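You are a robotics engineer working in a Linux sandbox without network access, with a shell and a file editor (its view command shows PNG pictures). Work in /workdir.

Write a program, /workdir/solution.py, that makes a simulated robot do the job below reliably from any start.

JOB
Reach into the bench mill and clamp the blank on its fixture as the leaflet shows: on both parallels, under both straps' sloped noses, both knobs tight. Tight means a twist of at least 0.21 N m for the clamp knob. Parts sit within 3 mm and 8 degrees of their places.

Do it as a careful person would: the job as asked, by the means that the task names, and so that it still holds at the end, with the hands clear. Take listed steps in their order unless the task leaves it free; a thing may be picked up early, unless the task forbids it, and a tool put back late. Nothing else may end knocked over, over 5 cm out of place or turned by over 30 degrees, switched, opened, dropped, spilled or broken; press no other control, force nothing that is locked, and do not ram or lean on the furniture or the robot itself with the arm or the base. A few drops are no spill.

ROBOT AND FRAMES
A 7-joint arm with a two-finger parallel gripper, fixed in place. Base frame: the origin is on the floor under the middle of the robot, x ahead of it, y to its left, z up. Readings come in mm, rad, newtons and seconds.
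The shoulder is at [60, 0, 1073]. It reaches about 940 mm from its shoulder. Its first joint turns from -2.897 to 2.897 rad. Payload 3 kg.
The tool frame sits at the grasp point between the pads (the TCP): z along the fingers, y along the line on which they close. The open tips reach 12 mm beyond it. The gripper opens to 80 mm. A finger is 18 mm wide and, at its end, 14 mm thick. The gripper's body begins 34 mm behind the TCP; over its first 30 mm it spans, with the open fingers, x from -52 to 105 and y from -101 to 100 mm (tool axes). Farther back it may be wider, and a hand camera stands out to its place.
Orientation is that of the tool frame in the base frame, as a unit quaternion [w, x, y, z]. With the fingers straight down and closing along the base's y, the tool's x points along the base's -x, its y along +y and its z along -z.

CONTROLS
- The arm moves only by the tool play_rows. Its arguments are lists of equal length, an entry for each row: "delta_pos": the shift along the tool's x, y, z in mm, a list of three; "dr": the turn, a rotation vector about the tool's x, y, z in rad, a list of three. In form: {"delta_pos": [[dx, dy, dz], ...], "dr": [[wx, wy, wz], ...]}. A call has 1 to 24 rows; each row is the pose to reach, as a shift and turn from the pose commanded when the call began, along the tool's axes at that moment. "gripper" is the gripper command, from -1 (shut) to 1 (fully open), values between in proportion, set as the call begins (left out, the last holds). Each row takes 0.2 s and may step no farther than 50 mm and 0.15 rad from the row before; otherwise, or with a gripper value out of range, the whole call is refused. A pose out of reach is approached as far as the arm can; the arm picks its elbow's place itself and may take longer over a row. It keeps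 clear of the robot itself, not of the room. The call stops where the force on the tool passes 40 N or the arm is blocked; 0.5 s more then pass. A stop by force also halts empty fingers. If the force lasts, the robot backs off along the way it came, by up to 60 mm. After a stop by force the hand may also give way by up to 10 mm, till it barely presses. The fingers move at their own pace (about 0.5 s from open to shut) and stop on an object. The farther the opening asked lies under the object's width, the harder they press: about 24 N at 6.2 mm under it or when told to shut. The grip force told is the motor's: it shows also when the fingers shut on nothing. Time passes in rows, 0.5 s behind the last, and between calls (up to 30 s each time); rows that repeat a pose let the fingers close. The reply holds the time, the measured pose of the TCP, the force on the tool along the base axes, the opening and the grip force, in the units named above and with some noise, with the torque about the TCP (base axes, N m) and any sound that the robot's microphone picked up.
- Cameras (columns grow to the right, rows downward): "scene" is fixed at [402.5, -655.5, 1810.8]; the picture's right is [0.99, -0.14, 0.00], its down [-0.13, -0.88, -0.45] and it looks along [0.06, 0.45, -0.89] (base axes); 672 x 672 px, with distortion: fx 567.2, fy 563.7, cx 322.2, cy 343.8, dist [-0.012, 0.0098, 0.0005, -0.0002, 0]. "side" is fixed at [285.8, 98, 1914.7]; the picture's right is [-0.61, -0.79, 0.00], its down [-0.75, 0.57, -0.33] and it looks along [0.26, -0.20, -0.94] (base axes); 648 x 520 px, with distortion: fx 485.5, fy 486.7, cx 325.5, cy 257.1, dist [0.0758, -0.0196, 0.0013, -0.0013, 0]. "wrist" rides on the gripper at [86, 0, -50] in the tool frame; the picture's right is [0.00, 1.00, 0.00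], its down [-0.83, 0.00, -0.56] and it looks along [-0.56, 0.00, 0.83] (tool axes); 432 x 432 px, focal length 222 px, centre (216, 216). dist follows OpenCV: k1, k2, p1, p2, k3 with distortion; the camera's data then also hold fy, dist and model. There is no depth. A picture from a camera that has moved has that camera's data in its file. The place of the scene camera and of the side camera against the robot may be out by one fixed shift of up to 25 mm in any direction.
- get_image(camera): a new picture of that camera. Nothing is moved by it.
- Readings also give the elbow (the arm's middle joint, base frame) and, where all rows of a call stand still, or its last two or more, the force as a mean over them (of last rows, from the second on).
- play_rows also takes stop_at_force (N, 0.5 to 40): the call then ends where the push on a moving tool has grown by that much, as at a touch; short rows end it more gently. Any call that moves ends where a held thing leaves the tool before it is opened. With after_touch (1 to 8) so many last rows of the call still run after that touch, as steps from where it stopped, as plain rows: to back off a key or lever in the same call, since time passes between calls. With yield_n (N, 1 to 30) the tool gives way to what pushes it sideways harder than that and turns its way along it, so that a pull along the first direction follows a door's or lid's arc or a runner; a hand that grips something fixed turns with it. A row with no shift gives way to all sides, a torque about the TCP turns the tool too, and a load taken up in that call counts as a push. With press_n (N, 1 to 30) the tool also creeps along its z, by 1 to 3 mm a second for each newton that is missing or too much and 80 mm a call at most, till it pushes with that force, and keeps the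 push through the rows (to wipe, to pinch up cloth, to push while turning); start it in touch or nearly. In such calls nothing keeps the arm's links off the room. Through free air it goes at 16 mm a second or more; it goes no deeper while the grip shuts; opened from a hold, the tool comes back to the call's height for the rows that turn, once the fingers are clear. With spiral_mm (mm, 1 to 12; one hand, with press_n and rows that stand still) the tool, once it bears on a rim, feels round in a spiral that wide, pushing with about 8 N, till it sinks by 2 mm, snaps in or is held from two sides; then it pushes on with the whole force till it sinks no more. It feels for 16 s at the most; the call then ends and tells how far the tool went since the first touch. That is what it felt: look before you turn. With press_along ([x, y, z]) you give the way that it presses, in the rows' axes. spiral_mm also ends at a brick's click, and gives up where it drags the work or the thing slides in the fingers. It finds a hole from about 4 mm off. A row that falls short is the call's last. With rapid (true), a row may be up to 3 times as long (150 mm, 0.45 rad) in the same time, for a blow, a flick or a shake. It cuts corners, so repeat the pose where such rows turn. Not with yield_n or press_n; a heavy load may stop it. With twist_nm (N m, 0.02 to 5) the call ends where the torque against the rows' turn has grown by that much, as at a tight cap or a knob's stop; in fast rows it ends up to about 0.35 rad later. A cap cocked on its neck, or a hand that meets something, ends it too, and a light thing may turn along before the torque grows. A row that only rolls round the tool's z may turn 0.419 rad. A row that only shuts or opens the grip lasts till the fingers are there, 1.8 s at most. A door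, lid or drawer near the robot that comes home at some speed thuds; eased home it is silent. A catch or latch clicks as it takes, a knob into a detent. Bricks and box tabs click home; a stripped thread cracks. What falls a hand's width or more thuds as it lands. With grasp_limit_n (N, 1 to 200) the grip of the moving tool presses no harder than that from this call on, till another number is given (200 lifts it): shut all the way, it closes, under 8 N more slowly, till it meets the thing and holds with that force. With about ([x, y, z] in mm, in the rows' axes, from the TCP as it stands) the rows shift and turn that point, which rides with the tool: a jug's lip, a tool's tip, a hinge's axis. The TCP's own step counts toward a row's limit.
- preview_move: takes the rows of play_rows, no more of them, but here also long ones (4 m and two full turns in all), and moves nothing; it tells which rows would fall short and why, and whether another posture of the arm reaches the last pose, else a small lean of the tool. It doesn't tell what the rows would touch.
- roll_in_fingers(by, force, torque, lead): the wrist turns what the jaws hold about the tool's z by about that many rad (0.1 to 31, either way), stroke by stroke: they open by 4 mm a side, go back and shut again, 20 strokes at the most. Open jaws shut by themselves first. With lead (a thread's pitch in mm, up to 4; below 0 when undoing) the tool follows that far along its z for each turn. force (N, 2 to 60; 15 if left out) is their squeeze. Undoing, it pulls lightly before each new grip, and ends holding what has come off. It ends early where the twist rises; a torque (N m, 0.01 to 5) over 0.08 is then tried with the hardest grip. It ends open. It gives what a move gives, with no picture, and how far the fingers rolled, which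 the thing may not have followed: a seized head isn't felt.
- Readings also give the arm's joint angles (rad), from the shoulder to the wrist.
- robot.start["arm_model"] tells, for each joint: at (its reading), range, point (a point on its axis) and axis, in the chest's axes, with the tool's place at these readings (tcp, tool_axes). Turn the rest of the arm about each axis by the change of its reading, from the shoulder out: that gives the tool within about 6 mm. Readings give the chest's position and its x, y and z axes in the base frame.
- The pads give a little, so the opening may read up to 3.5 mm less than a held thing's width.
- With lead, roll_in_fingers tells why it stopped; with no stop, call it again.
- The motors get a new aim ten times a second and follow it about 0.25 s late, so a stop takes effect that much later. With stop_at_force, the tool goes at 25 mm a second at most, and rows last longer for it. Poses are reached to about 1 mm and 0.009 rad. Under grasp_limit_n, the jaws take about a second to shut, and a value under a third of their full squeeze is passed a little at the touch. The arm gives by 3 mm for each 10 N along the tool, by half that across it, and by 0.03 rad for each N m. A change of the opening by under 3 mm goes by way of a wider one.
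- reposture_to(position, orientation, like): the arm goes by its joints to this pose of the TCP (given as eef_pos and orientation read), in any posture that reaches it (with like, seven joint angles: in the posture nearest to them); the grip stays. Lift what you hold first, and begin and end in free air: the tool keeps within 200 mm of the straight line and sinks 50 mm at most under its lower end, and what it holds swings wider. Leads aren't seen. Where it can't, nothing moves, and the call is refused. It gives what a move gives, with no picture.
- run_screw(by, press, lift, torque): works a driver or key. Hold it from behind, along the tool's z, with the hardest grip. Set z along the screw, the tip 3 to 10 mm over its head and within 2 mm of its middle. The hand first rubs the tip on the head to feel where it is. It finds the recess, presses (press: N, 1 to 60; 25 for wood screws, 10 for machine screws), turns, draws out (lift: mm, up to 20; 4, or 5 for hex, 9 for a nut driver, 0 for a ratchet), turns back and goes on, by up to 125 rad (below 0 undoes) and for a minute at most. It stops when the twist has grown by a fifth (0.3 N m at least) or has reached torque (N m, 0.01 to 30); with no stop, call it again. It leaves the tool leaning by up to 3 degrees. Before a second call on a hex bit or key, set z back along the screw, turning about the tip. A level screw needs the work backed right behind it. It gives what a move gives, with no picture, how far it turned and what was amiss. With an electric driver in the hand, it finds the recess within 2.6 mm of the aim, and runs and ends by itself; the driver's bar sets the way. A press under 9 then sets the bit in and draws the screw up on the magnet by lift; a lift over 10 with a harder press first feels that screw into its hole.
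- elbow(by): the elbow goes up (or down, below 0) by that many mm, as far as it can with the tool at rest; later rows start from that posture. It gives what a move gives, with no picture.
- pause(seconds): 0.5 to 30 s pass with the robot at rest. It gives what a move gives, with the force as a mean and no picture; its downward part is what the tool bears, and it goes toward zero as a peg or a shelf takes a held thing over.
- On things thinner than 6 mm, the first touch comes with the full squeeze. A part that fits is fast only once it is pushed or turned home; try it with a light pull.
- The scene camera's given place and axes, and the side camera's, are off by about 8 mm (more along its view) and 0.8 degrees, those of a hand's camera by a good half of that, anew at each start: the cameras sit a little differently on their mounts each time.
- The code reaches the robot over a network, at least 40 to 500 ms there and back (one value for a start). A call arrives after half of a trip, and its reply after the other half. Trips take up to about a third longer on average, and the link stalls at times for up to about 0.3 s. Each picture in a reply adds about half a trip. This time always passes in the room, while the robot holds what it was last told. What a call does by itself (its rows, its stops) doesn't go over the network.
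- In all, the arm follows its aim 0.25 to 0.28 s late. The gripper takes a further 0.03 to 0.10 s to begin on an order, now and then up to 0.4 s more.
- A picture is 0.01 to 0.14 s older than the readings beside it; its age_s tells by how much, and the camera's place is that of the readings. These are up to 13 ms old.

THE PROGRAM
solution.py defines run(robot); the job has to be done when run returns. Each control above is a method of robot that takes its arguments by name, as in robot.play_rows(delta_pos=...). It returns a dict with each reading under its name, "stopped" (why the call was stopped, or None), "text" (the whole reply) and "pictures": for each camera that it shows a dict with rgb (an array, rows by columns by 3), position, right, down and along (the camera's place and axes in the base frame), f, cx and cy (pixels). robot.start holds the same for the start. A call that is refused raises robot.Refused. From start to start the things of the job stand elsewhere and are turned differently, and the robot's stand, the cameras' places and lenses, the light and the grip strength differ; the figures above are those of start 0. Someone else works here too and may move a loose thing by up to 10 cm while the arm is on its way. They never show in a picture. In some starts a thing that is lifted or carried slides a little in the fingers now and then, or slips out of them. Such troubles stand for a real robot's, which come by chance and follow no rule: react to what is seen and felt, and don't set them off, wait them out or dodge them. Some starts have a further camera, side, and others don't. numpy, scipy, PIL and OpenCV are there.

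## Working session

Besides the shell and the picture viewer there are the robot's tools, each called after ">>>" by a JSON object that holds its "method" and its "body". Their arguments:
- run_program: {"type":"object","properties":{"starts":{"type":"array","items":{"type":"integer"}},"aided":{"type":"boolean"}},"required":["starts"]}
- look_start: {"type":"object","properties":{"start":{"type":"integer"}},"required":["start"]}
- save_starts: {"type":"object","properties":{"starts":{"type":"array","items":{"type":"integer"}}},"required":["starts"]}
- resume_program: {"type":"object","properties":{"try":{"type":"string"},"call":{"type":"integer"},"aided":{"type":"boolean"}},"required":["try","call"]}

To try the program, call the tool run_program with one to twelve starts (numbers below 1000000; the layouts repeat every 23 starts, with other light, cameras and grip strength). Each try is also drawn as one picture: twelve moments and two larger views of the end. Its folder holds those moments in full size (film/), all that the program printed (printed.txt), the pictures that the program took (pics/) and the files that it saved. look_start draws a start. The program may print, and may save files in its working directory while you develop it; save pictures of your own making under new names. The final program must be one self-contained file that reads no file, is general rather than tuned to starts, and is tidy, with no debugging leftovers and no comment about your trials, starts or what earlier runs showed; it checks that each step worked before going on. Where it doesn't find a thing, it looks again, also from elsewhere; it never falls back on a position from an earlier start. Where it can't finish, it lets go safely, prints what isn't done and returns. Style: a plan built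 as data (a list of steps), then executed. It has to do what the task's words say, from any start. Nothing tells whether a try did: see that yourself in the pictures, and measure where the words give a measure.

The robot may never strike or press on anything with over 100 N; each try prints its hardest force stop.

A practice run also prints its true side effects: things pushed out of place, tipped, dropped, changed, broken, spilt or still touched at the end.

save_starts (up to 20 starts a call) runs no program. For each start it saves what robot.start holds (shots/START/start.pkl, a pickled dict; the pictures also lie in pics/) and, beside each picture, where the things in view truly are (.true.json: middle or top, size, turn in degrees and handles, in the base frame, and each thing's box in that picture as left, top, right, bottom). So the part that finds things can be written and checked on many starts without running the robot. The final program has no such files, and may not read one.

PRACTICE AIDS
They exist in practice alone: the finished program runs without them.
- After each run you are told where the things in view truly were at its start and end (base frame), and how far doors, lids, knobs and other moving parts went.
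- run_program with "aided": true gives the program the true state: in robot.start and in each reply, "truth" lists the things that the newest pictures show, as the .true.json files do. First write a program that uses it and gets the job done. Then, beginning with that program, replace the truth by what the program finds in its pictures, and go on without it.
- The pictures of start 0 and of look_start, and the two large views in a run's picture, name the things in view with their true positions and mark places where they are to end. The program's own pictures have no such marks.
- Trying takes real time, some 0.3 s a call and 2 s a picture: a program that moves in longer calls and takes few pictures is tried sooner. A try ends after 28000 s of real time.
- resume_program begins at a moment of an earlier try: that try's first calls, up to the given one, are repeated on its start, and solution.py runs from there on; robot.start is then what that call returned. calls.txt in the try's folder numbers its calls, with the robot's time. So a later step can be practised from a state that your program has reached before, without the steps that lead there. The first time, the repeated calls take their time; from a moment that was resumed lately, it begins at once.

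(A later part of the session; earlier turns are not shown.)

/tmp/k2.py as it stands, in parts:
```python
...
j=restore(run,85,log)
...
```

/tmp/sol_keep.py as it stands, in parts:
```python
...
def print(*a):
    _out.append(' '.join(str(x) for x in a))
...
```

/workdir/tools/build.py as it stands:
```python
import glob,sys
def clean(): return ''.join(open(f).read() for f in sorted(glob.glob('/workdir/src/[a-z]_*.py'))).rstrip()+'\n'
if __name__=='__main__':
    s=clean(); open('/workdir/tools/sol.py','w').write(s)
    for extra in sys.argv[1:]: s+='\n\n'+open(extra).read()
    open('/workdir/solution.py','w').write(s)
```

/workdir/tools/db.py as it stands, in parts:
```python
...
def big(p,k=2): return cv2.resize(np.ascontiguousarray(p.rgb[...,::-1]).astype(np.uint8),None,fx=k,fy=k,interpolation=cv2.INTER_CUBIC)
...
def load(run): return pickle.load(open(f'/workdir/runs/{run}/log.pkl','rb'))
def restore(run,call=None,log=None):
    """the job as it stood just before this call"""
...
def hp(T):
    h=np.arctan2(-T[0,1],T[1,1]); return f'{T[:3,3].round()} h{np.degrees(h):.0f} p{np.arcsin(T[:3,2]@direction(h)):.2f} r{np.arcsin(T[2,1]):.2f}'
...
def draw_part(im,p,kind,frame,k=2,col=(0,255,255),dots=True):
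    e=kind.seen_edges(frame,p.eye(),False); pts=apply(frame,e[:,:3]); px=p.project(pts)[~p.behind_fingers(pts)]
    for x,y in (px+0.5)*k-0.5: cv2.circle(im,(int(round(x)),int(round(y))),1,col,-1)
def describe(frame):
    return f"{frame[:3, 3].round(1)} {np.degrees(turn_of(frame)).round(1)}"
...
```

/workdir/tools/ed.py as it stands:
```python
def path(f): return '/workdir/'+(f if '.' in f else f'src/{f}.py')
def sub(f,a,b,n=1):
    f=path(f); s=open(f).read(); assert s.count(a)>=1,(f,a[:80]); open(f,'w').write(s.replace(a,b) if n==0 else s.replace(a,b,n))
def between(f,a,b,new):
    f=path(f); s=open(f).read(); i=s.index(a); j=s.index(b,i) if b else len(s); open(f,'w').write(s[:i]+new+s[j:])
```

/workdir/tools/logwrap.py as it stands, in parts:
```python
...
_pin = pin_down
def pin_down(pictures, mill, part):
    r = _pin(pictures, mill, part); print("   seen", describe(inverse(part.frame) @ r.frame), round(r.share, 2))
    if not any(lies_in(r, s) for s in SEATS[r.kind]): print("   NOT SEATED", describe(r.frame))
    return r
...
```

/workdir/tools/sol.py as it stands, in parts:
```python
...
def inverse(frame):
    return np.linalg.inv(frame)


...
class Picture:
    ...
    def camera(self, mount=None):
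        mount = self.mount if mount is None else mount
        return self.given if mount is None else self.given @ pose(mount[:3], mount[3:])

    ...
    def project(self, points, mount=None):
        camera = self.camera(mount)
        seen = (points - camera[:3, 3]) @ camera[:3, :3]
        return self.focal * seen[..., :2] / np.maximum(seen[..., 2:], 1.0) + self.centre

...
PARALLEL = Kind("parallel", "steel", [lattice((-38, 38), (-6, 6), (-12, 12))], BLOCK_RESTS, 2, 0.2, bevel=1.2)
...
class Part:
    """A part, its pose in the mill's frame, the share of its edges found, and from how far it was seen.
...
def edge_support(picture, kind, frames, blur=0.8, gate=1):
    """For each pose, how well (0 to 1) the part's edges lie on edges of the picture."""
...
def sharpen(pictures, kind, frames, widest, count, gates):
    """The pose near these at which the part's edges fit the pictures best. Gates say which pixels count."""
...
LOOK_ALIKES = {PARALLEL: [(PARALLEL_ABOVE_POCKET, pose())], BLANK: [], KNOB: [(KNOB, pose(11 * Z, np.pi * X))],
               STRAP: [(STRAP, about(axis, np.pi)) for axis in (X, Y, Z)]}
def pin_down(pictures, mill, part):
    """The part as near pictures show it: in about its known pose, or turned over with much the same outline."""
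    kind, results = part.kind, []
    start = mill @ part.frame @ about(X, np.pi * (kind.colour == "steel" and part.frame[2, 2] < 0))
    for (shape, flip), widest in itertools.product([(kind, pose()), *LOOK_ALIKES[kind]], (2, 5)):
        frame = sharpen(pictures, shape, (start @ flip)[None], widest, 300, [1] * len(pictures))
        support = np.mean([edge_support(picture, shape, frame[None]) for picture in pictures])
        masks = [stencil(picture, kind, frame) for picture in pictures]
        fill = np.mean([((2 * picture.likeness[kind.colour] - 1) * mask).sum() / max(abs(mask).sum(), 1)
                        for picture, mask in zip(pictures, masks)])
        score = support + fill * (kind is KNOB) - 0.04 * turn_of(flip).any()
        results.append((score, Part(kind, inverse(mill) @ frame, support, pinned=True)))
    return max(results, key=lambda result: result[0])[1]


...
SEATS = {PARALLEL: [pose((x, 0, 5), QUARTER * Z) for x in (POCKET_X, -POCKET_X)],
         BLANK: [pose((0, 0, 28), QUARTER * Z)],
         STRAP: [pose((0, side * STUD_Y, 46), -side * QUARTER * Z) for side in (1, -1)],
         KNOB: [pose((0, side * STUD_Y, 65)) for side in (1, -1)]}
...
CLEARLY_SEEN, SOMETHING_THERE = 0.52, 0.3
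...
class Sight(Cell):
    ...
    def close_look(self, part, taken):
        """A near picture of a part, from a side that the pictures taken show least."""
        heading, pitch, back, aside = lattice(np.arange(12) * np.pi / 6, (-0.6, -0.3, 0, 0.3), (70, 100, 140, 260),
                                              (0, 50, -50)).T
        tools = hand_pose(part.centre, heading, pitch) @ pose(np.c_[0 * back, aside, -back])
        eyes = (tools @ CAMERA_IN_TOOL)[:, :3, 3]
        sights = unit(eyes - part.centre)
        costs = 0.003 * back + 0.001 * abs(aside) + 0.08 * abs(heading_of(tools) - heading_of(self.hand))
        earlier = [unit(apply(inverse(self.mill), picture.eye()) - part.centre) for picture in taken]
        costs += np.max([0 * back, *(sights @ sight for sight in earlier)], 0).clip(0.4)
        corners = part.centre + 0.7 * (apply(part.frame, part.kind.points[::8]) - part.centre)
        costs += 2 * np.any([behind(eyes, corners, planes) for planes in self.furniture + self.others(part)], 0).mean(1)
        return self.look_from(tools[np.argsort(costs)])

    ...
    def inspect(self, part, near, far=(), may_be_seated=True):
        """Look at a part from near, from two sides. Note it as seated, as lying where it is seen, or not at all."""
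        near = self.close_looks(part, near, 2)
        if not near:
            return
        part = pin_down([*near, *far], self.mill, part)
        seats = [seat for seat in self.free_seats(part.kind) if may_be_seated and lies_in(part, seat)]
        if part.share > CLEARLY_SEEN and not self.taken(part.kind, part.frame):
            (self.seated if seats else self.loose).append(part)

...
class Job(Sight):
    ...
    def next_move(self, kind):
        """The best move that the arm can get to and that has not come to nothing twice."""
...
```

```bash
cd /workdir && cat src/d_parts.py
```

```text
# ------------------------------------------------------------------------------------------------------------ the parts

def hull_edges(points):
    """A convex body's edge samples, once for each face, with its normal and its neighbour's appended."""
    hull, found = ConvexHull(points), []
    for triangle, own, neighbours in zip(hull.simplices, hull.equations[:, :3], hull.neighbors):
        for corner, other in enumerate(hull.equations[neighbours, :3]):
            if own @ other < 0.9999:
                start, end = points[np.delete(triangle, corner)]
                length = np.linalg.norm(end - start)
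                count = int(7 + length / 10) if own @ other < 0.9 and length > 5 else max(int(length / 3), 1)
                edge = line_edge(start, end, unit(own @ other * own - other), count)
                found.append(np.hstack([edge, np.tile([*own, *other], (count, 1))]))
    return np.vstack(found)


class Kind:
    """A kind of part: x along it, z up as it is used, the origin in its middle.

    `pieces` are convex bodies, the main one first. `rests` are the turns in which it can lie, the
    one in which it is used first. `twins` are the turns about z that change nothing. Let go with a
    lean of up to `settles`, it falls into the nearest rest.
    """

    def __init__(self, name, colour, pieces, rests, twins, settles, hole=0.0, bevel=0.0):
        self.name, self.colour, self.pieces, self.settles, self.bevel = name, colour, pieces, settles, bevel
        self.corners, self.solids = np.vstack(pieces), [solid(piece) for piece in pieces]
        self.half = abs(self.corners).max(0)
        self.twins = [pose(turn=angle * Z) for angle in np.arange(twins) * 2 * np.pi / twins]
        self.rests = [shifted(rest, -lowest(rest, self.corners) * Z) for rest in (pose(turn=turn) for turn in rests)]
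        self.edges = hull_edges(pieces[0])
        self.outer = len(self.edges)
        for up in (Z, -Z) if hole else ():
            rim = np.hstack([circle_edge(up * self.half, hole, True, 16), np.tile([*up, 0, 0, 0], (16, 1))])
            self.edges = np.vstack([self.edges, rim])
        self.points = np.unique(np.vstack([self.corners, self.edges[:self.outer, :3]]).round(1), axis=0)

    def facing(self, eyes, outline=False):
        """For each eye (in the part's frame) which edge samples it sees, and where their bevels put them."""
        points, normals, neighbours = self.edges[:, :3], self.edges[:, 9:12], self.edges[:, 12:]
        own, other = (eyes @ some.T - (points * some).sum(1) for some in (normals, neighbours))
        crease = ((normals * neighbours).sum(1) < 0.9) & (own > other) & (not outline)
        inset = np.where(other > 0, 0.5, own + other > 0)[..., None]
        return (own > 0) & ((other <= 0) | crease), points - self.bevel * (inset * normals + (1 - inset) * neighbours)

    def seen_edges(self, frame, eye, outline):
        """The edge samples that face the eye; if `outline`, only those around the telling colour."""
        seen, points = self.facing(apply(inverse(frame), eye), outline)
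        if outline:
            on_top = self.edges[:, 9:12] @ frame[2, :3] > 0.7
            seen = on_top if self.colour == "steel" else seen & self.edges[:, 12:].any(1)
        return np.hstack([points, self.edges[:, 3:]])[seen]


BLOCK_RESTS = [0 * X, QUARTER * X, QUARTER * Y]
PARALLEL = Kind("parallel", "steel", [lattice((-38, 38), (-6, 6), (-12, 12))], BLOCK_RESTS, 2, 0.2, bevel=1.2)
BLANK = Kind("blank", "steel", [lattice((-40, 40), (-24, 24), (-11, 11))], BLOCK_RESTS, 2, 1.05, bevel=0.6)
STRAP = Kind("strap", "blue", [extruded([(-30.5, -7), (30.5, -7), (30.5, -1), (15.6, 7), (-30.5, 7)], (-12, 12))],
             [0 * X, QUARTER * X, -QUARTER * X, np.pi * X], 1, 0.5, hole=5.2, bevel=0.4)
KNOB = Kind("knob", "red", [turned([(15.7, -1.5), (15.9, 10.3), (15, 12.5)]), turned([(9.1, -12.5), (9.1, -1.5)], 12)],
            [0 * X, QUARTER * Y, 1.065 * Y, np.pi * Y], 24, 0.3)
KINDS = [PARALLEL, BLANK, STRAP, KNOB]
PARALLEL_ABOVE_POCKET = Kind("parallel", "steel", [lattice((-38, 38), (-6, 6), (-5.5, 12))], [], 2, 0, bevel=0.6)


@dataclass(eq=False)
class Part:
    """A part, its pose in the mill's frame, the share of its edges found, and from how far it was seen.

    A `pinned` part was measured from several sides; any other is taken to lie level on the bench.
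    """
    kind: Kind
    frame: np.ndarray
    share: float = 0.0
    range: float = np.inf
    pinned: bool = False

    @property
    def centre(self):
        return self.frame[:3, 3]

    @property
    def top(self):
        return apply(self.frame, self.kind.corners)[:, 2].max()

    @property
    def upright(self):
        return self.frame[2, 2] > 0.95

    @property
    def in_mill(self):
        return self.centre[0] > -150 and abs(self.centre[1]) < 205

    def near(self, other):
        return self.kind.colour == other.kind.colour and np.linalg.norm(self.centre - other.centre) < 22

    def twin_nearest(self, frame):
        return min((self.frame @ twin for twin in self.kind.twins), key=lambda twin: apart(twin, frame)[1])

    def solid(self):
        return solid(apply(self.frame, self.kind.corners))


def contrast(picture, at, across, along, reach):
    """The change of colour across each sample, whichever way it goes."""
    slopes = [profiles(picture.rgb[..., channel], at, across, along, reach) for channel in range(3)]
    return np.linalg.norm(slopes, axis=0)


def match_part(picture, kind, frame, reach, outline):
    """Model points, the pixels where the picture shows them, their normals, and the share found."""
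    edges = kind.seen_edges(frame, picture.eye(), outline)
    at, across, along = edge_pixels(picture, frame, edges)
    usable = picture.holds(at) & ~picture.behind_fingers(apply(frame, edges[:, :3]))
    if outline:
        offset, clear = steepest(profiles(picture.likeness[kind.colour], at, across, along, reach), 0.15)
    else:
        offset, clear = steepest(contrast(picture, at, across, along, reach), 7.0)
    keep = usable & clear
    share = (keep & (abs(offset) < 0.75)).sum() / max(usable.sum(), 0.5 * len(edges), 1)
    return edges[keep, :3], (at + offset[:, None] * across)[keep], across[keep], share


ON_A_LEVEL = np.array([8, 8, 0.01, 1e-4, 1e-4, 0.2])
ANY_WAY = np.array([2, 2, 2, 0.05, 0.05, 0.05])
COARSE_STAGES = [(5, True), (3, True)]
FINE_STAGES = [(2, False), (1.5, False)]


def fit_part(pictures, kind, frame, pivot, freedom, stages):
    """Fit a part's pose to its edges. `freedom` is how far it may shift along and turn about the pivot's axes.

    Gives the pose and the share of the edges that were found.
    """
    local, values = inverse(pivot) @ frame, np.zeros(6)

    def moved(change):
        return pivot @ pose(change[:3], change[3:]) @ local

    def misses(change):
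        return np.concatenate([((picture.project(apply(moved(change), points)) - pixels) * across).sum(1)
                               for picture, (points, pixels, across, _) in zip(pictures, found)])

    for reach, outline in stages:
        found = [match_part(picture, kind, moved(values), reach, outline) for picture in pictures]
        values = robust_fit(misses, values, 0, freedom, 0.25 * reach, 3)
    return moved(values), np.mean([match_part(picture, kind, moved(values), 1.5, False)[3] for picture in pictures])


def edge_support(picture, kind, frames, blur=0.8, gate=1):
    """For each pose, how well (0 to 1) the part's edges lie on edges of the picture."""
    found, tensor = [], picture.edge_tensor(blur) * np.atleast_3d(gate)
    for some in np.array_split(frames, len(frames) // 500 + 1):
        seen, points = kind.facing(apply_each(inverse(some), picture.eye()[None])[:, 0])
        which, index = np.nonzero(seen)
        points = np.einsum("nij,nj->ni", some[which, :3, :3], points[seen]) + some[which, :3, 3]
        at = picture.project(points)
        ways = np.einsum("nij,nj->ni", some[which, :3, :3], kind.edges[index, 3:6])
        x, y = unit(picture.project(points + ways) - at).T
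        column, row = (at + 0.5).clip(0, picture.size - 1).astype(int).T
        xx, xy, yy = tensor[row, column].T
        strength = np.sqrt(((xx - yy) * (y * y - x * x) - 4 * xy * x * y).clip(0))
        votes = strength / (strength + 0.03) * picture.holds(at)
        found.append(np.bincount(which, votes, len(some)) / seen.sum(1).clip(1))
    return np.concatenate(found)


IN_FINGERS = np.array([0.1, 0.05, 0.3, 1e-3, 0.01, 1e-3])
SLIDES = lattice((-0.7, 0, 0.7), np.arange(-14, 2, 0.7), np.arange(-20, 21) * 0.02)
SHIFTS = lattice(np.arange(-30, 30, 0.7), np.arange(-9, 1, 1.5), np.arange(-6, 7) * 0.04)


def fit_held(picture, kind, held):
    """A held part's pose in the tool's frame.

    Between the pads it may have sunk and turned about them, or have been taken at another place.
    """
    pivot, across = picture.tool.copy(), picture.tool[:3, 1]
    pivot[:3, 0] = unit(np.cross(across, Z))
    pivot[:3, 2] = np.cross(pivot[:3, 0], across)
    best, best_share = held, 0.2
    for changes in (SLIDES, SHIFTS):
        shift, rise, turn = changes.T
        frames = pivot @ pose(np.c_[shift, 0 * shift, rise], np.outer(turn, Y)) @ inverse(pivot) @ picture.tool @ held
        scores = edge_support(picture, kind, frames)
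        scores -= 0.01 * np.minimum(abs(shift), 5) + 0.006 * abs(rise) + 0.25 * abs(turn)
        frame, share = fit_part([picture], kind, frames[scores.argmax()], pivot, IN_FINGERS, FINE_STAGES)
        if share > best_share + 0.1:
            best, best_share = inverse(picture.tool) @ frame, share
        if share > 0.5:
            break
    return best


def filled(pixels, shape):
    """The mask of the pixels' convex hull."""
    polygon = cv2.convexHull(np.round(16 * np.clip(pixels, -2000, 2000)).astype(np.int32))
    return cv2.fillConvexPoly(np.zeros(shape, np.uint8), polygon, 1, cv2.LINE_8, 4)


def stencil(picture, kind, frame, origin=(0, 0), shape=None):
    """1 where the picture should show the part's telling colour, -1 on the knob's hub in front of it."""
    main, *others = (apply(frame, piece) for piece in kind.pieces)
    shape = shape or picture.grey.shape
    mask = filled(picture.project(main[main[:, 2] > frame[2, 3]] if kind.colour == "steel" else main) - origin, shape)
    mask = mask.astype(np.float32)
    for piece in others:
        if (piece.mean(0) - main.mean(0)) @ (picture.eye() - main.mean(0)) > 0:
            mask *= 1 - 2.0 * filled(picture.project(piece) - origin, shape)
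    return mask


def best_cover(picture, evidence, blob, kind, rest, level):
    """How much of the evidence near a blob a part lying on the level can cover, and at which pose."""
    rows, columns = np.nonzero(blob)
    height, middle = level + rest[2, 3], np.array([columns.mean(), rows.mean()])
    centre = picture.on_level(middle, height)
    scale = picture.focal[0] / max((centre - picture.eye()) @ picture.camera()[:3, 2], 50)
    radius = int(1.3 * scale * np.linalg.norm(kind.half)) + 2
    size = 2 * radius + 1
    window = np.pad(evidence, radius)[rows.min():rows.max() + size, columns.min():columns.max() + size]
    span = np.pi if kind is not KNOB else 2 * np.pi if abs(rest[2, 2]) < 0.9 else 0.1
    covers = []
    for yaw in np.arange(0, span, np.pi / 30):
        frame = pose(centre - rest[2, 3] * Z, yaw * Z) @ rest
        mask = stencil(picture, kind, frame, middle - radius, (size, size))
        _, cover, _, place = cv2.minMaxLoc(cv2.matchTemplate(window, mask, cv2.TM_CCORR))
        found = picture.on_level(np.add(place, (columns.min(), rows.min())), height)
        covers.append((cover, shifted(frame, found - centre)))
    return max(covers, key=lambda entry: entry[0])


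def explain_blob(picture, evidence, blob, kinds, level):
    """A score of up to 1, and the kind and pose that explain a blob best."""
    guesses = [(*best_cover(picture, evidence, blob, kind, rest, level), kind) for kind in kinds for rest in kind.rests]
    most, results = max(guess[0] for guess in guesses), []
    for cover, rough, kind in guesses:
        for flip in ((0, np.pi) if kind is STRAP else (0,)) if cover >= 0.6 * most else ():
            start = pose(rough[:3, 3], flip * Z) @ shifted(rough, -rough[:3, 3])
            frame, share = fit_part([picture], kind, start, pose(start[:3, 3]), ON_A_LEVEL, COARSE_STAGES + FINE_STAGES)
            mask = stencil(picture, kind, frame)
            rim = cv2.dilate(abs(mask), np.ones((9, 9))) > cv2.dilate(abs(mask), np.ones((3, 3)))
            fill = (evidence * mask).sum() / max(abs(mask).sum(), 1) - evidence[rim].clip(0).sum() / max(rim.sum(), 1)
            results.append(((share + fill) / 2 - 0.05 * (frame[2, 2] < 0.95), kind, frame))
    return max(results, key=lambda result: result[0], default=(0, None, None))


def colour_evidence(picture, mill, colour, solids, region):
    """For each pixel from -1 to 1 whether it has the colour; 0 where that tells nothing."""
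    pixels = lattice(*(range(0, size, 2) for size in picture.size[::-1]))[:, ::-1]
    spots = picture.on_level(pixels, mill[2, 3] + BENCH + (0 if colour == "steel" else 12))
    local, eye = apply(inverse(mill), spots), apply(inverse(mill), picture.eye())
    known = (distance(local, [region]) < 45) & ~hidden(eye, local, solids) & ~picture.behind_fingers(spots)
    if colour == "steel":
        known &= distance(local - 15 * Z, [BENCH_TOP]) < -6
    known = cv2.resize(known.reshape(picture.size[::-1] // 2).astype(np.uint8), picture.size)
    return (2 * picture.likeness[colour] - 1).astype(np.float32) * cv2.erode(known, np.ones((3, 3)))


def find_parts(picture, mill, solids, region):
    """The parts that the picture shows lying on the bench within a region, where no solid hides them."""
    found = []
    for colour in picture.likeness:
        evidence = colour_evidence(picture, mill, colour, solids, region)
        alike = [kind for kind in KINDS if kind.colour == colour]
        for _ in range(7):
            patches = cv2.morphologyEx((evidence > 0).astype(np.uint8), cv2.MORPH_OPEN, np.ones((3, 3)))
            _, labels, stats, _ = cv2.connectedComponentsWithStats(patches)
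            areas = np.r_[0, stats[1:, cv2.CC_STAT_AREA]]
            if areas.max() < 40:
                break
            blob = labels == areas.argmax()
            score, kind, frame = explain_blob(picture, evidence, blob, alike, mill[2, 3] + BENCH)
            if score > 0.5:
                found.append(Part(kind, inverse(mill) @ frame, match_part(picture, kind, frame, 1.5, False)[3]))
                blob = cv2.dilate(filled(picture.project(apply(frame, kind.corners)), blob.shape), np.ones((3, 3))) > 0
            evidence[blob] = 0
    return [part for part in found if distance(part.centre, [region]) <= 0]
```

```bash
cd /workdir && export OMP_NUM_THREADS=1 && cat > /tmp/t2.py <<'EOF'
from db import *
import time
cases,M=pickle.load(open('/tmp/cases.pkl','rb'))
for pp,fr in cases:
    print('start',fr[:3,3].round(),fr[:3,0].round(2),[ (inverse(M)@p.camera())[:3,3].round().tolist() for p in pp])
    for widest,count in ((2,300),(5,300),(8,1000),(12,1000),(16,1500)):
        t=time.time(); f=sharpen(pp,PARALLEL,(M@fr)[None],widest,count,[1]*4)
        s=[edge_support(p,PARALLEL,f[None])[0] for p in pp]
        print(' ',widest,count,(inverse(M)@f)[:3,3].round(),(inverse(M)@f)[:3,0].round(2),np.round(s,2),round(np.mean(s),2),round(time.time()-t,1))
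EOF
cd tools && PYTHONPATH=$PYTHONPATH:. timeout 300 python3 /tmp/t2.py
```

```text
start [167. -80. -30.] [-0.77  0.59  0.23] [[25.0, -18.0, 99.0], [139.0, -55.0, 152.0], [-49.0, -14.0, 163.0], [5.0, -63.0, 166.0]]
  2 300 [167. -80. -30.] [-0.77  0.6   0.21] [0.44 0.43 0.45 0.31] 0.41 0.2
  5 300 [168. -81. -29.] [-0.77  0.61  0.18] [0.44 0.4  0.43 0.3 ] 0.39 0.5
  8 1000 [166. -84. -22.] [-0.72  0.7   0.02] [0.4  0.83 0.46 0.3 ] 0.5 2.2
  12 1000 [166. -85. -21.] [-0.71  0.7  -0.02] [0.43 0.87 0.46 0.29] 0.51 3.4
  16 1500 [166. -85. -21.] [-0.71  0.7  -0.02] [0.43 0.87 0.45 0.3 ] 0.51 6.7
start [154. -67. -28.] [-0.77  0.36  0.53] [[27.0, -33.0, 135.0], [27.0, -33.0, 135.0], [3.0, -66.0, 164.0], [-49.0, -14.0, 162.0]]
  2 300 [155. -70. -27.] [-0.76  0.41  0.51] [0.51 0.51 0.35 0.43] 0.45 0.1
  5 300 [156. -70. -28.] [-0.75  0.39  0.53] [0.49 0.48 0.38 0.43] 0.45 0.4
  8 1000 [158. -66. -32.] [-0.64  0.11  0.76] [0.47 0.45 0.48 0.33] 0.43 2.1
  12 1000 [170. -77. -38.] [-0.7   0.41  0.59] [0.6  0.59 0.36 0.38] 0.48 3.2
  16 1500 [162. -66. -38.] [-0.63  0.1   0.77] [0.54 0.54 0.47 0.29] 0.46 6.7
start [160. -73. -29.] [-0.77  0.48  0.42] [[19.0, -22.0, 133.0], [143.0, -68.0, 149.0], [-88.0, 106.0, 208.0], [3.0, -64.0, 164.0]]
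  2 300 [165. -77. -31.] [-0.76  0.55  0.35] [0.44 0.4  0.41 0.31] 0.39 0.1
  5 300 [164. -78. -35.] [-0.63  0.47  0.62] [0.36 0.57 0.5  0.27] 0.42 0.4
  8 1000 [166. -84. -22.] [-0.72  0.69  0.02] [0.43 0.78 0.39 0.3 ] 0.47 2.1
  12 1000 [166. -85. -21.] [-0.72  0.7  -0.02] [0.49 0.88 0.43 0.3 ] 0.52 3.3
  16 1500 [165. -85. -20.] [-0.71  0.7  -0.03] [0.49 0.88 0.43 0.29] 0.52 6.8
```

```bash
cd /workdir && export OMP_NUM_THREADS=1 && cat > /tmp/t2.py <<'EOF'
from db import *
cases,M=pickle.load(open('/tmp/cases.pkl','rb'))
pp,fr=cases[0]
f=sharpen(pp,PARALLEL,(M@fr)[None],12,1000,[1]*4)
ims=[]
for p in pp:
    c=p.project(f[None,:3,3])[0]; k=4
    im=big(p,k); im2=im.copy(); draw_part(im2,p,PARALLEL,f,k)
    x,y=(c*k).astype(int); 
    g=lambda im: np.pad(im,((200,200),(200,200),(0,0)))[y:y+400,x:x+400]
    ims.append(np.vstack([g(im),g(im2)]))
cv2.imwrite('/workdir/view/bel.png',np.hstack(ims))
EOF
cd tools && PYTHONPATH=$PYTHONPATH:. timeout 300 python3 /tmp/t2.py
```

```text
(no output)
```

View /workdir/view/bel.png

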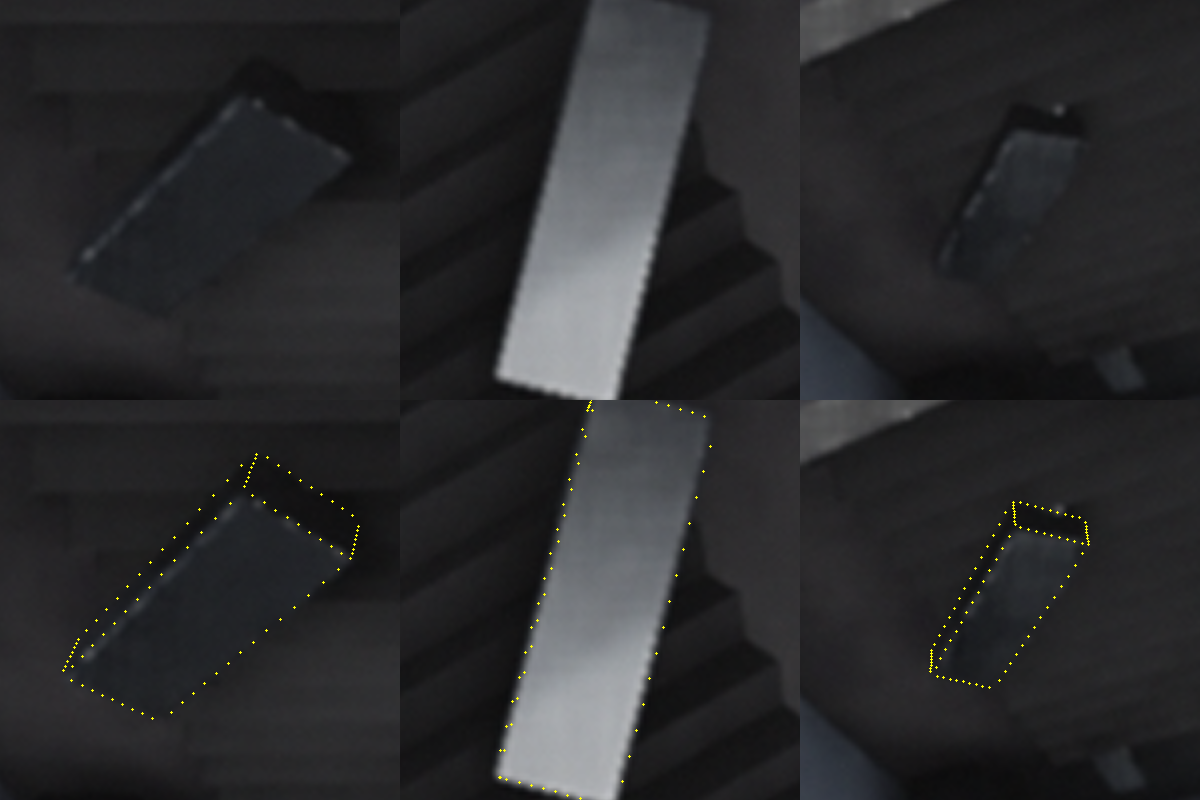

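```bash
cd /workdir && export OMP_NUM_THREADS=1 && cp -r src /tmp/src_bak10 && cat > /tmp/e.py <<'EOF'
from ed import *
sub('d_stray','def pin_down(pictures, mill, part):','def pin_down(pictures, mill, part, spreads, count):')
sub('d_stray','*LOOK_ALIKES[kind]], (2, 5)):','*LOOK_ALIKES[kind]], spreads):')
sub('d_stray','widest, 300, [1] * len(pictures))','widest, count, [1] * len(pictures))')
sub('d_stray','''        support = np.mean([edge_support(picture, shape, frame[None]) for picture in pictures])
''','''        supports = [edge_support(picture, shape, frame[None])[0] for picture in pictures]
        support = max(np.mean(supports), max(supports) - 0.25)
''')
sub('h_sight','''        part = pin_down([*near, *far], self.mill, part)
''','''        part = pin_down([*near, *far], self.mill, part, (2, 5), 300)
        if far and part.share <= CLEARLY_SEEN:
            part = pin_down([*near, *far], self.mill, part, (12,), 1000)
''')
sub('h_sight','''        costs += np.max([0 * back, *(sights @ sight for sight in earlier)], 0).clip(0.4)
''','''        sameness = np.max([0 * back, *(sights @ sight for sight in earlier)], 0)
        costs += sameness.clip(0.4) + (sameness > 0.98)
''')
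EOF
PYTHONPATH=$PYTHONPATH:tools python3 /tmp/e.py && python3 tools/build.py tools/logwrap.py && cat src/f_plan.py
```

```text
# ------------------------------------------------------------------------------------------------------- choosing moves

PAD = lattice(np.linspace(-7.5, 7.5, 6), [0], np.linspace(-6.5, 10.5, 7))
SHUT_TIPS = lattice((-9, 9), (-14, 14), [12])
HOVER = 70.0
HAND_MARGIN, ARM_MARGIN = 2.0, 8.0
LETTING_GO = 3.0
WIDE = 55.0
SEATS = {PARALLEL: [pose((x, 0, 5), QUARTER * Z) for x in (POCKET_X, -POCKET_X)],
         BLANK: [pose((0, 0, 28), QUARTER * Z)],
         STRAP: [pose((0, side * STUD_Y, 46), -side * QUARTER * Z) for side in (1, -1)],
         KNOB: [pose((0, side * STUD_Y, 65)) for side in (1, -1)]}
OPEN_BENCH = lattice(range(-160, 81, 40), [side * y for y in range(280, 501, 40) for side in (1, -1)], [BENCH])


@dataclass
class Grasps:
    """Ways to hold a part or press on it: the tool's poses in the part's frame, and what goes with each."""
    holds: np.ndarray
    widths: np.ndarray
    openings: np.ndarray
    pads: np.ndarray
    costs: np.ndarray

    def __len__(self):
        return len(self.costs)

    def __getitem__(self, which):
        return Grasps(*(column[which] for column in vars(self).values()))

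    def by_cost(self):
        return self[np.argsort(self.costs, kind="stable")[:np.isfinite(self.costs).sum()]]


@dataclass
class Move:
    """The next thing to do with a part: "seat" it, or "carry" or "drag" it to a handier place."""
    way: str
    part: Part
    grasp: Grasps
    goal: np.ndarray
    cost: float
    away: Callable
    slack: float = 0.0

    @property
    def tool(self):
        return self.part.frame @ self.grasp.holds


def on_stud(part, seat):
    """Whether a part is a knob that sits on this seat's stud, tight or not."""
    offset = part.centre - seat[:3, 3]
    return part.kind is KNOB and part.upright and np.hypot(*offset[:2]) < 4 and -3 < offset[2] < 12


def length_heading(kind, frames):
    """The heading of a part's length; for a knob on its side, of its axis."""
    level = abs(frames[..., 2:3, 2]) > 0.9 if kind is KNOB else abs(frames[..., 2:3, 0]) < 0.7
    lengthwise = np.where(level, frames[..., :2, 0], frames[..., :2, 2])
    return np.arctan2(lengthwise[..., 1], lengthwise[..., 0])


def heading_of(tools):
    """The hand's heading, counted so that the last joint's stop lies where the count wraps."""
    return (np.arctan2(-tools[..., 0, 1], tools[..., 1, 1]) + 2.3) % (2 * np.pi)


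def grasps_on(part, pitches=np.arange(-9, 7) * 0.125, offsets=(0, 3, 6, 10, 16, 24, 31),
              rises=(-9, -6, -4, -2, 0, 2, 5)):
    """The ways to close the pads on two sides of a part, the plainest first."""
    kind, axes = part.kind, part.frame[:3, :3].T
    across = np.vstack([axes, -axes])
    if kind is KNOB:
        level = unit(np.cross(axes[2], Z + 0.01 * X))
        across = Rotation.from_rotvec(np.outer(np.arange(24) * np.pi / 12, axes[2])).apply(level)
        offsets = [offset for offset in offsets if offset < (7 if part.upright else 11)]
    if kind is STRAP and part.upright:
        across = across[[1, 4]]
    across = across[abs(across[:, 2]) < 0.6]
    ahead = unit(np.cross(across, Z))
    sides = pose(np.tile(part.centre, (len(across), 1)))
    sides[:, :3, :3] = np.stack([ahead, across, np.cross(ahead, across)], 2)
    spans = apply_each(inverse(sides) @ part.frame, kind.corners)
    side, pitch, offset, rise = lattice(range(len(sides)), pitches, np.union1d(offsets, np.negative(offsets)), rises).T
    side = side.astype(int)
    places = np.c_[offset, 0 * rise, spans[side, :, 2].max(1) + rise]
    holds = inverse(part.frame) @ sides[side] @ hand_pose(places, 0, pitch)
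    widths = np.ptp(spans[..., 1], axis=1).round()[side]
    sunk = (widths / 2 - 1.5)[:, None, None] * holds[:, None, :3, 1]
    pads = np.min([(distance(apply_each(holds, PAD) + way * sunk, kind.solids[:1]) < 0).mean(1) for way in (1, -1)], 0)
    costs = 10 * abs(pitch) + 10 * abs(across[side, 2]) + 0.25 * abs(offset)
    costs += 22 * (0.8 - pads).clip(0) + 5.0 * (widths > WIDE)
    usable = np.flatnonzero((widths < 77) & (pads > 0.18))
    usable = usable[gaps(holds[usable], HAND_BODY, kind.solids[:1], 3) > 2]
    both = np.r_[usable, usable[widths[usable] < 70]]
    narrow = np.arange(len(both)) >= len(usable)
    openings = np.minimum(widths[both] + np.where(narrow, 5, 14), 80)
    return Grasps(holds[both], widths[both], openings, pads[both], costs[both] + 2.0 * narrow).by_cost()


def setting_down(kind, grasps):
    """For each grasp the best way to put the part on a level: a cost, the quarter turns that it will
    still lack to be upright, and its pose over the origin, along x, as it is let go."""
    pitch, roll = np.vstack([lattice(np.arange(-18, 13) * 0.0625, [0]), lattice([0], (-0.55, 0.55))]).T
    tools = hand_pose((0, 0, 0), 0, pitch, roll)[:, None]
    frames = tools @ inverse(grasps.holds)
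    upward = frames[..., 2, :3]
    tilt = np.arccos(np.clip(abs(upward[..., 2]) if kind.colour == "steel" else upward[..., 2], -1, 1))
    lacking = np.where(tilt < kind.settles, 0, np.round(tilt / QUARTER))
    lean = np.maximum(abs(tilt - lacking * QUARTER), 0 if kind is KNOB else abs(upward[..., 0]))
    foot = lowest(frames, kind.corners)
    drop = (foot - lowest(tools, hand_points(0)) + 2).clip(0)
    costs = 100 * lacking + 20 * lean + 2 * drop + (3 * abs(pitch) + 30 * abs(roll))[:, None]
    costs[(lean > kind.settles) | (drop > 8)] = np.inf
    best = costs.argmin(0), np.arange(len(grasps))
    frames = frames[best]
    frames[:, :3, 3] = np.outer((drop - foot)[best] + frames[:, 2, 3], Z)
    return costs[best], lacking[best], about(Z, -length_heading(kind, frames)) @ frames


def presses_on(part):
    """The ways to set the shut fingertips on a lying part's top, the plainest first."""
    length = length_heading(part.kind, part.frame)
    spots = apply(about(Z, length), lattice((0, 12, -12, 24, -24, 32, -32), (0, 16, -16), [part.top - part.centre[2]]))
    around = (part.centre + spots - 0.5 * Z)[:, None] + 5 * direction(length + np.arange(4) * QUARTER)
    backed = distance(apply(inverse(part.frame), around), part.kind.solids[:1]).max(1) < 0
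    spots = spots[backed | ~spots[:, :2].any(1)]
    heading, pitch, roll = lattice(np.arange(24) * np.pi / 12, np.arange(-6, 5) * 0.19, (0, 0.2, -0.2, 0.4, -0.4)).T
    tools = hand_pose((0, 0, 0), heading, pitch, roll)
    tips = apply_each(tools, SHUT_TIPS)
    bearing = np.exp(tips[..., 2:].min(1, keepdims=True) - tips[..., 2:])
    touch = (tips * bearing).sum(1) / bearing.sum(1)
    holds = np.concatenate([inverse(part.frame) @ pose(part.centre + spot - touch) @ tools for spot in spots])
    costs = 6 * abs(pitch) + 20 * abs(roll) + 4.0 * (pitch * roll != 0) + 12.0 * (abs(pitch) < 0.3)
    costs = np.add.outer(0.15 * np.linalg.norm(spots[:, :2], axis=1), costs * (3 if part.kind is KNOB else 1)).ravel()
    return Grasps(holds, *np.zeros((3, len(costs))), costs).by_cost()


def backed_off(tools, length=HOVER):
    """The tool's poses drawn back, halfway between straight up and against the fingers' direction."""
    return pose(length * unit(Z - tools[..., :3, 2])) @ tools


def raised(tools, length=HOVER):
    return pose(length * Z) @ tools


def along_wall(tools, length=HOVER):
    """The tool's poses drawn up and toward the mill's front, and a little away from its side."""
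    return pose(length * unit(Z - X + 0.25 * Y * np.sign(tools[..., 1:2, 3]))) @ tools


def way_out(part):
    """How the hand comes to a part and leaves with it: among the fixture's pins, straight up."""
    return raised if (abs(part.centre[:2]) < (50, 100)).all() else backed_off


class Planner:
    """Finds moves, in the mill's frame, that the arm can make without touching anything."""

    def __init__(self, chain, mill):
        self.chain, self.mill = chain, mill
        self.leaflet = ROOM_FOR_LEAFLET

    @property
    def furniture(self):
        return MILL_BODY + FIXTURE_BODY + [BACK_OF_BENCH, self.leaflet]

    def arm_room(self, tools):
        """The gap between the arm and the furniture; less where a joint is near its limit or the wrist twisted."""
        if not len(tools):
            return np.empty(0)
        postures, room = self.chain.solve(self.mill @ tools)
        room = np.minimum(200 * (room - JOINT_ROOM), 20 * (2 - abs(postures[:, 4])).clip(0))
        return np.minimum(arm_gaps(self.chain, self.mill, postures, self.furniture + [BENCH_TOP]), ARM_MARGIN + room)

    def tightness(self, tools, openings, others, away=backed_off, slack=0.0):
        """A cost for coming to and leaving each pose with little room; infinite where it can't be done."""
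        hand, arm = np.full((2, len(tools)), 60.0)
        openings = np.broadcast_to(openings, len(tools))
        for length in (0, HOVER, 25):
            for opening in np.unique(openings):
                some = (openings == opening) & (hand >= HAND_MARGIN) & (arm >= ARM_MARGIN)
                poses, points = away(tools[some], length), hand_points(opening)
                above_bench = lowest(poses, points) - BENCH
                room = gaps(poses, points, self.furniture + others, 6) + slack
                room = np.minimum(room, 3 * (above_bench + slack) - 3.5)
                hand[some] = np.minimum(hand[some], room)
            some = (hand >= HAND_MARGIN) & (arm >= ARM_MARGIN) & (length != 25)
            arm[some] = np.minimum(arm[some], self.arm_room(away(tools[some], length)) + 4 * slack)
        costs = (6 - hand).clip(0) + 0.2 * (25 - arm).clip(0)
        return np.where((hand >= HAND_MARGIN) & (arm >= ARM_MARGIN), costs, np.inf)

    def possible(self, grasps, part, others, enough):
        """The best of the grasps that can be taken on the part where it lies, with their tightness."""
        costs = np.full(len(grasps), np.inf)
        for start in range(0, len(grasps), 200):
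            some = grasps[start:start + 200]
            tightness = self.tightness(part.frame @ some.holds, some.openings, others, way_out(part))
            costs[start:start + 200] = some.costs + tightness
            if (costs < some.costs[-1] + 4).sum() >= enough:
                break
        return replace(grasps, costs=costs).by_cost()[:enough]

    def costs_at(self, frames, grasps, others, away=backed_off, slack=0.0):
        """A table of what each grasp costs with the part at each pose."""
        tools = (frames[:, None] @ grasps.holds).reshape(-1, 4, 4)
        costs = self.tightness(tools, np.tile(grasps.openings, len(frames)), others, away, slack)
        return costs.reshape(len(frames), len(grasps)) + grasps.costs

    def seating(self, part, grasps, seats, others):
        """For each grasp the cost of seating the part with it, and the part's pose in the handiest seat."""
        frames = np.array([seat @ twin for seat in seats for twin in part.kind.twins])
        turns = heading_of(frames[:, None] @ grasps.holds) - heading_of(part.frame @ grasps.holds)
        letting_go = replace(grasps, openings=np.minimum(grasps.widths + 2 * LETTING_GO, 80))
        costs = self.costs_at(frames, letting_go, others, raised) + abs(turns)
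        costs += np.repeat(3.0 * np.arange(len(seats)), len(part.kind.twins))[:, None]
        return costs.min(0), frames[costs.argmin(0)]

    def seat_moves(self, part, seats, others):
        """Take the part where it lies and put it in one of the seats."""
        if not part.upright:
            return []
        pitches, offsets = ([0], [0]) if part.kind is KNOB else (np.arange(-6, 7) * 0.125, (0, 5, 10, 16))
        grasps = grasps_on(part, pitches, offsets)
        grasps = grasps[(grasps.pads > 0.3) & (grasps.widths < WIDE)]
        for enough in (4,) if part.kind is KNOB else (40, 400):
            some = self.possible(grasps, part, others, enough)
            costs, goals = self.seating(part, some, [seat for seat in seats if on_stud(part, seat)] or seats, others)
            if np.isfinite(costs).any() or len(some) < enough:
                break
        return [Move("seat", part, some[index], goals[index], costs[index], way_out(part))
                for index in np.argsort(costs)[:3] if np.isfinite(costs[index])]

    def next_grasps(self, kind, rest, seats):
        """A few grasps that take a part on from a way of lying: to one of the seats, or else toward upright."""
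        part = Part(kind, shifted(rest, -lowest(rest, kind.corners) * Z))
        if part.upright:
            grasps = grasps_on(part, [0] if kind is KNOB else np.arange(-2, 3) * 0.25, [0], [0])
            grasps = grasps[(grasps.widths < WIDE) & (grasps.openings > grasps.widths + 9)][::4 if kind is KNOB else 1]
            further = np.where(np.isfinite(self.seating(part, grasps, seats, [])[0]), 0, 50)
        else:
            grasps = grasps_on(part)
            grasps = grasps[lowest(part.frame @ grasps.holds, hand_points(0)) > 2]
            further = setting_down(kind, grasps)[0]
        grasps = replace(grasps, costs=grasps.costs + further).by_cost()[:6]
        return replace(grasps, costs=grasps.costs - grasps.costs[:1])

    def free(self, kind, frames, others, margin):
        """Whether the part would lie on the bench with this margin all round, at each pose."""
        footprints = apply_each(frames, kind.corners) * (1, 1, 0) + (BENCH - 15) * Z
        on_bench = distance(footprints, [BENCH_TOP]).max(1) < -min(margin, 12)
        return on_bench & (gaps(frames, kind.points, self.furniture + others, margin + 1) >= margin)

    def carry_moves(self, part, seats, others):
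        """Take the part any way it can be taken, and set it down more upright or in a handier place."""
        kind, grasps = part.kind, grasps_on(part)
        grasps = replace(grasps, costs=grasps.costs + setting_down(kind, grasps)[0]).by_cost()
        grasps = self.possible(grasps, part, others, 12)
        if not len(grasps):
            return []
        _, lacking, poses = setting_down(kind, grasps)
        rest = kind.rests[0] if lacking[0] == 0 else kind.rests[-1] if lacking[0] == 2 else kind.rests[1]
        if kind is STRAP and lacking[0] == 1 and poses[0, 2, 1] < 0:
            rest = kind.rests[2]
        following = self.next_grasps(kind, rest, seats)
        spots = OPEN_BENCH[np.argsort(np.linalg.norm(OPEN_BENCH - part.centre, axis=1))]
        for some in np.array_split(spots, 6):
            places = (pose(some)[:, None] @ about(Z, np.arange(12) * np.pi / 6)).reshape(-1, 4, 4)
            places = places[self.free(kind, places @ rest, others, 25)]
            costs = 0.02 * np.linalg.norm(places[:, :3, 3] - part.centre, axis=1)
            costs += 0.04 * (-70 - places[:, 0, 3]).clip(0)
            costs += 2 * self.costs_at(places @ rest, following, others).min(1, initial=np.inf)
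            best = np.argsort(costs)[:min(np.isfinite(costs).sum(), 40)]
            putting = replace(grasps, holds=poses @ grasps.holds)
            table = self.costs_at(places[best], putting, others) + costs[best, None]
            table += abs(heading_of(places[best, None] @ putting.holds) - heading_of(part.frame @ grasps.holds))
            if np.isfinite(table).any():
                goals = places[best[table.argmin(0)]] @ poses
                return [Move("carry", part, grasps[index], goals[index], table[:, index].min(), way_out(part))
                        for index in np.argsort(table.min(0))[:3] if np.isfinite(table[:, index]).any()]
        return []

    def leaning_press(self, part, others, opening):
        """The roomiest way that a random search finds to set one corner of a finger on a part's top."""
        tips, planes = lattice((-9, 9), (-14 - opening / 2, 14 + opening / 2), [12]), part.solid()
        upper = planes[planes[:, 2] > 0.55]

        def spots_of(touches):
            heights = -(touches[:, :2, 3] @ upper[:, :2].T + upper[:, 3]) / upper[:, 2]
            return np.c_[touches[:, :2, 3], heights.min(1)]

        def tools_at(touches):
            corners = tips @ touches[:, :3, :3].transpose(0, 2, 1)
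            bearing = corners[np.arange(len(corners)), corners[..., 2].argmin(1)]
            return pose(spots_of(touches) - touches[:, :3, 3] - bearing) @ touches

        def room(touches):
            tools, under = tools_at(touches), apply(inverse(part.frame), spots_of(touches) - 5 * Z)
            inside, from_end = -distance(under, part.kind.solids[:1]), part.kind.half[0] - abs(under[:, 0])
            found = np.minimum(np.minimum(inside - 0.5, from_end / 6),
                               gaps(tools, hand_points(opening), self.furniture + others + [BENCH_TOP], 4))
            near = found > -3
            found[near] = np.minimum(found[near], self.arm_room(tools[near]) / 4)
            return np.where(near, found, found - 40)

        random = np.random.default_rng(0)
        spots = apply(part.frame, random.uniform(-0.9, 0.9, (30000, 3)) * part.kind.half)
        touches = pose(spots, Rotation.random(len(spots), random).as_rotvec())
        best = evolve(touches[touches[:, 2, 2] < -0.2], room, np.geomspace(5, 0.4, 14), 1500, random)[:1]
        holds = inverse(part.frame) @ tools_at(best)
        return Grasps(holds, np.zeros(1), np.full(1, opening), np.zeros(1), np.zeros(1)), room(best)[0]

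    def far_drag_moves(self, part, seats, others):
        """Draw out a part that lies where no plain pose of the hand gets at it."""
        presses = [self.leaning_press(part, others, opening) for opening in (0, 80)]
        away = raised if part.in_mill else along_wall
        return [move for press, room in sorted(presses, key=lambda press: -press[1]) if room > -1.5
                for move in self.drags(part, press, seats, others, away, max(HAND_MARGIN + 0.3 - room, 0))]

    def drag_moves(self, part, seats, others):
        return self.drags(part, self.possible(presses_on(part), part, others, 30), seats, others, way_out(part))

    def drags(self, part, presses, seats, others, away, slack=0.0):
        """Slide the part along, under the fingertips, to where it can be taken or toward there."""
        heading = length_heading(part.kind, part.frame)
        ways = np.vstack([direction(heading + np.arange(24) * np.pi / 12), -X, Y, -Y])
        margin = min(gaps(part.frame, part.kind.points, self.furniture + others, 8)[0] - 1, 7)
        sideways = np.linalg.norm(np.cross(ways, direction(heading)), axis=1) ** 2
        tipping = sideways * (10 if part.kind is PARALLEL and part.upright and not slack else 0)
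        following = self.next_grasps(part.kind, part.frame, seats)
        costs, moves = np.tile(presses.costs, (len(ways), 1)) + tipping[:, None], []
        for length in np.arange(1, 15) * 20.0:
            goals, effort = pose(length * ways) @ part.frame, 40 + 0.06 * length
            going = np.isfinite(costs).any(1) & self.free(part.kind, goals, others, margin)
            going &= self.free(part.kind, pose(-10 * ways) @ goals, others, margin)
            costs[~going] = np.inf
            if not going.any() or (moves and min(move.cost for move in moves) < effort + presses.costs[0]):
                break
            there = self.costs_at(goals[going], presses, others, away, slack) + tipping[going, None]
            costs[going] = np.maximum(costs[going], there)
            going = np.flatnonzero(np.isfinite(costs).any(1))
            after = self.costs_at(goals[going], following, others).min(1, initial=np.inf)
            remote = np.linalg.norm(abs(goals[going, :2, 3] + 110 * X[:2]) - (0, 350), axis=1)
            after += 0.15 * (-130 - goals[going, 0, 3]).clip(0)
            for way, rest in zip(going, np.minimum(after, 30 + 0.3 * remote)):
                press, cost = presses[costs[way].argmin()], effort + costs[way].min() + rest
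                moves.append(Move("drag", part, press, goals[way], cost, away, slack))
        return sorted(moves, key=lambda move: move.cost)[:6]

    def moves(self, wanted, seats, parts):
        """The moves that bring one of the wanted parts nearer to a seat, the most promising first."""
        for find in (self.seat_moves, self.carry_moves, self.drag_moves, self.far_drag_moves):
            found = [find(part, seats, [other.solid() for other in parts if other is not part]) for part in wanted]
            yield from sorted(itertools.chain(*found), key=lambda move: move.cost)
```

```bash
cd /workdir && export OMP_NUM_THREADS=1 && cat > /tmp/t2.py <<'EOF'
from db import *
import time
cases,M=pickle.load(open('/tmp/cases.pkl','rb'))
log=load('038_start1000'); j=restore('038_start1000',60,log); del log
print(describe(j.mill),describe(M))
for pp,fr in cases:
    p=pin_down(pp,M,Part(PARALLEL,fr),(2,5),300); print(describe(p.frame),round(p.share,2),end=' -> ')
    p=pin_down(pp,M,p,(12,),1000); print(describe(p.frame),round(p.share,2))
j.loose=[p]; j.seated=[Part(PARALLEL,SEATS[PARALLEL][0])]
t=time.time(); m=j.next_move(PARALLEL); print(time.time()-t)
print(m and (m.way,hp(m.tool),describe(m.goal),m.cost))
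EOF
cd tools && PYTHONPATH=$PYTHONPATH:. timeout 500 python3 /tmp/t2.py
```

```text
[ 650.4 -297.3  840. ] [  0.    0.  -45.1] [ 651.2 -297.6  840.4] [  0.    0.  -45.1]
[167.1 -80.4 -29.6] [ 48.2 101.9 115.3] 0.41 -> [165.7 -84.5 -20.7] [ 38.9  97.2 103.3] 0.62
[154.9 -69.3 -26.9] [ 62.2  95.9 136.6] 0.46 -> [159.7 -71.4 -42.5] [ -70.5  -72.4 -126.8] 0.46
[163.6 -78.3 -35.2] [ 76.4  89.8 132.7] 0.42 -> [163.2 -78.8 -36. ] [ 76.8  89.3 134.2] 0.42
7.521308422088623
('drag', '[148. -63.  -2.] h0 p0.41 r0.00', '[161.3 -98.7 -36. ] [ 76.8  89.3 134.2]', np.float64(185.42519034223065))
```

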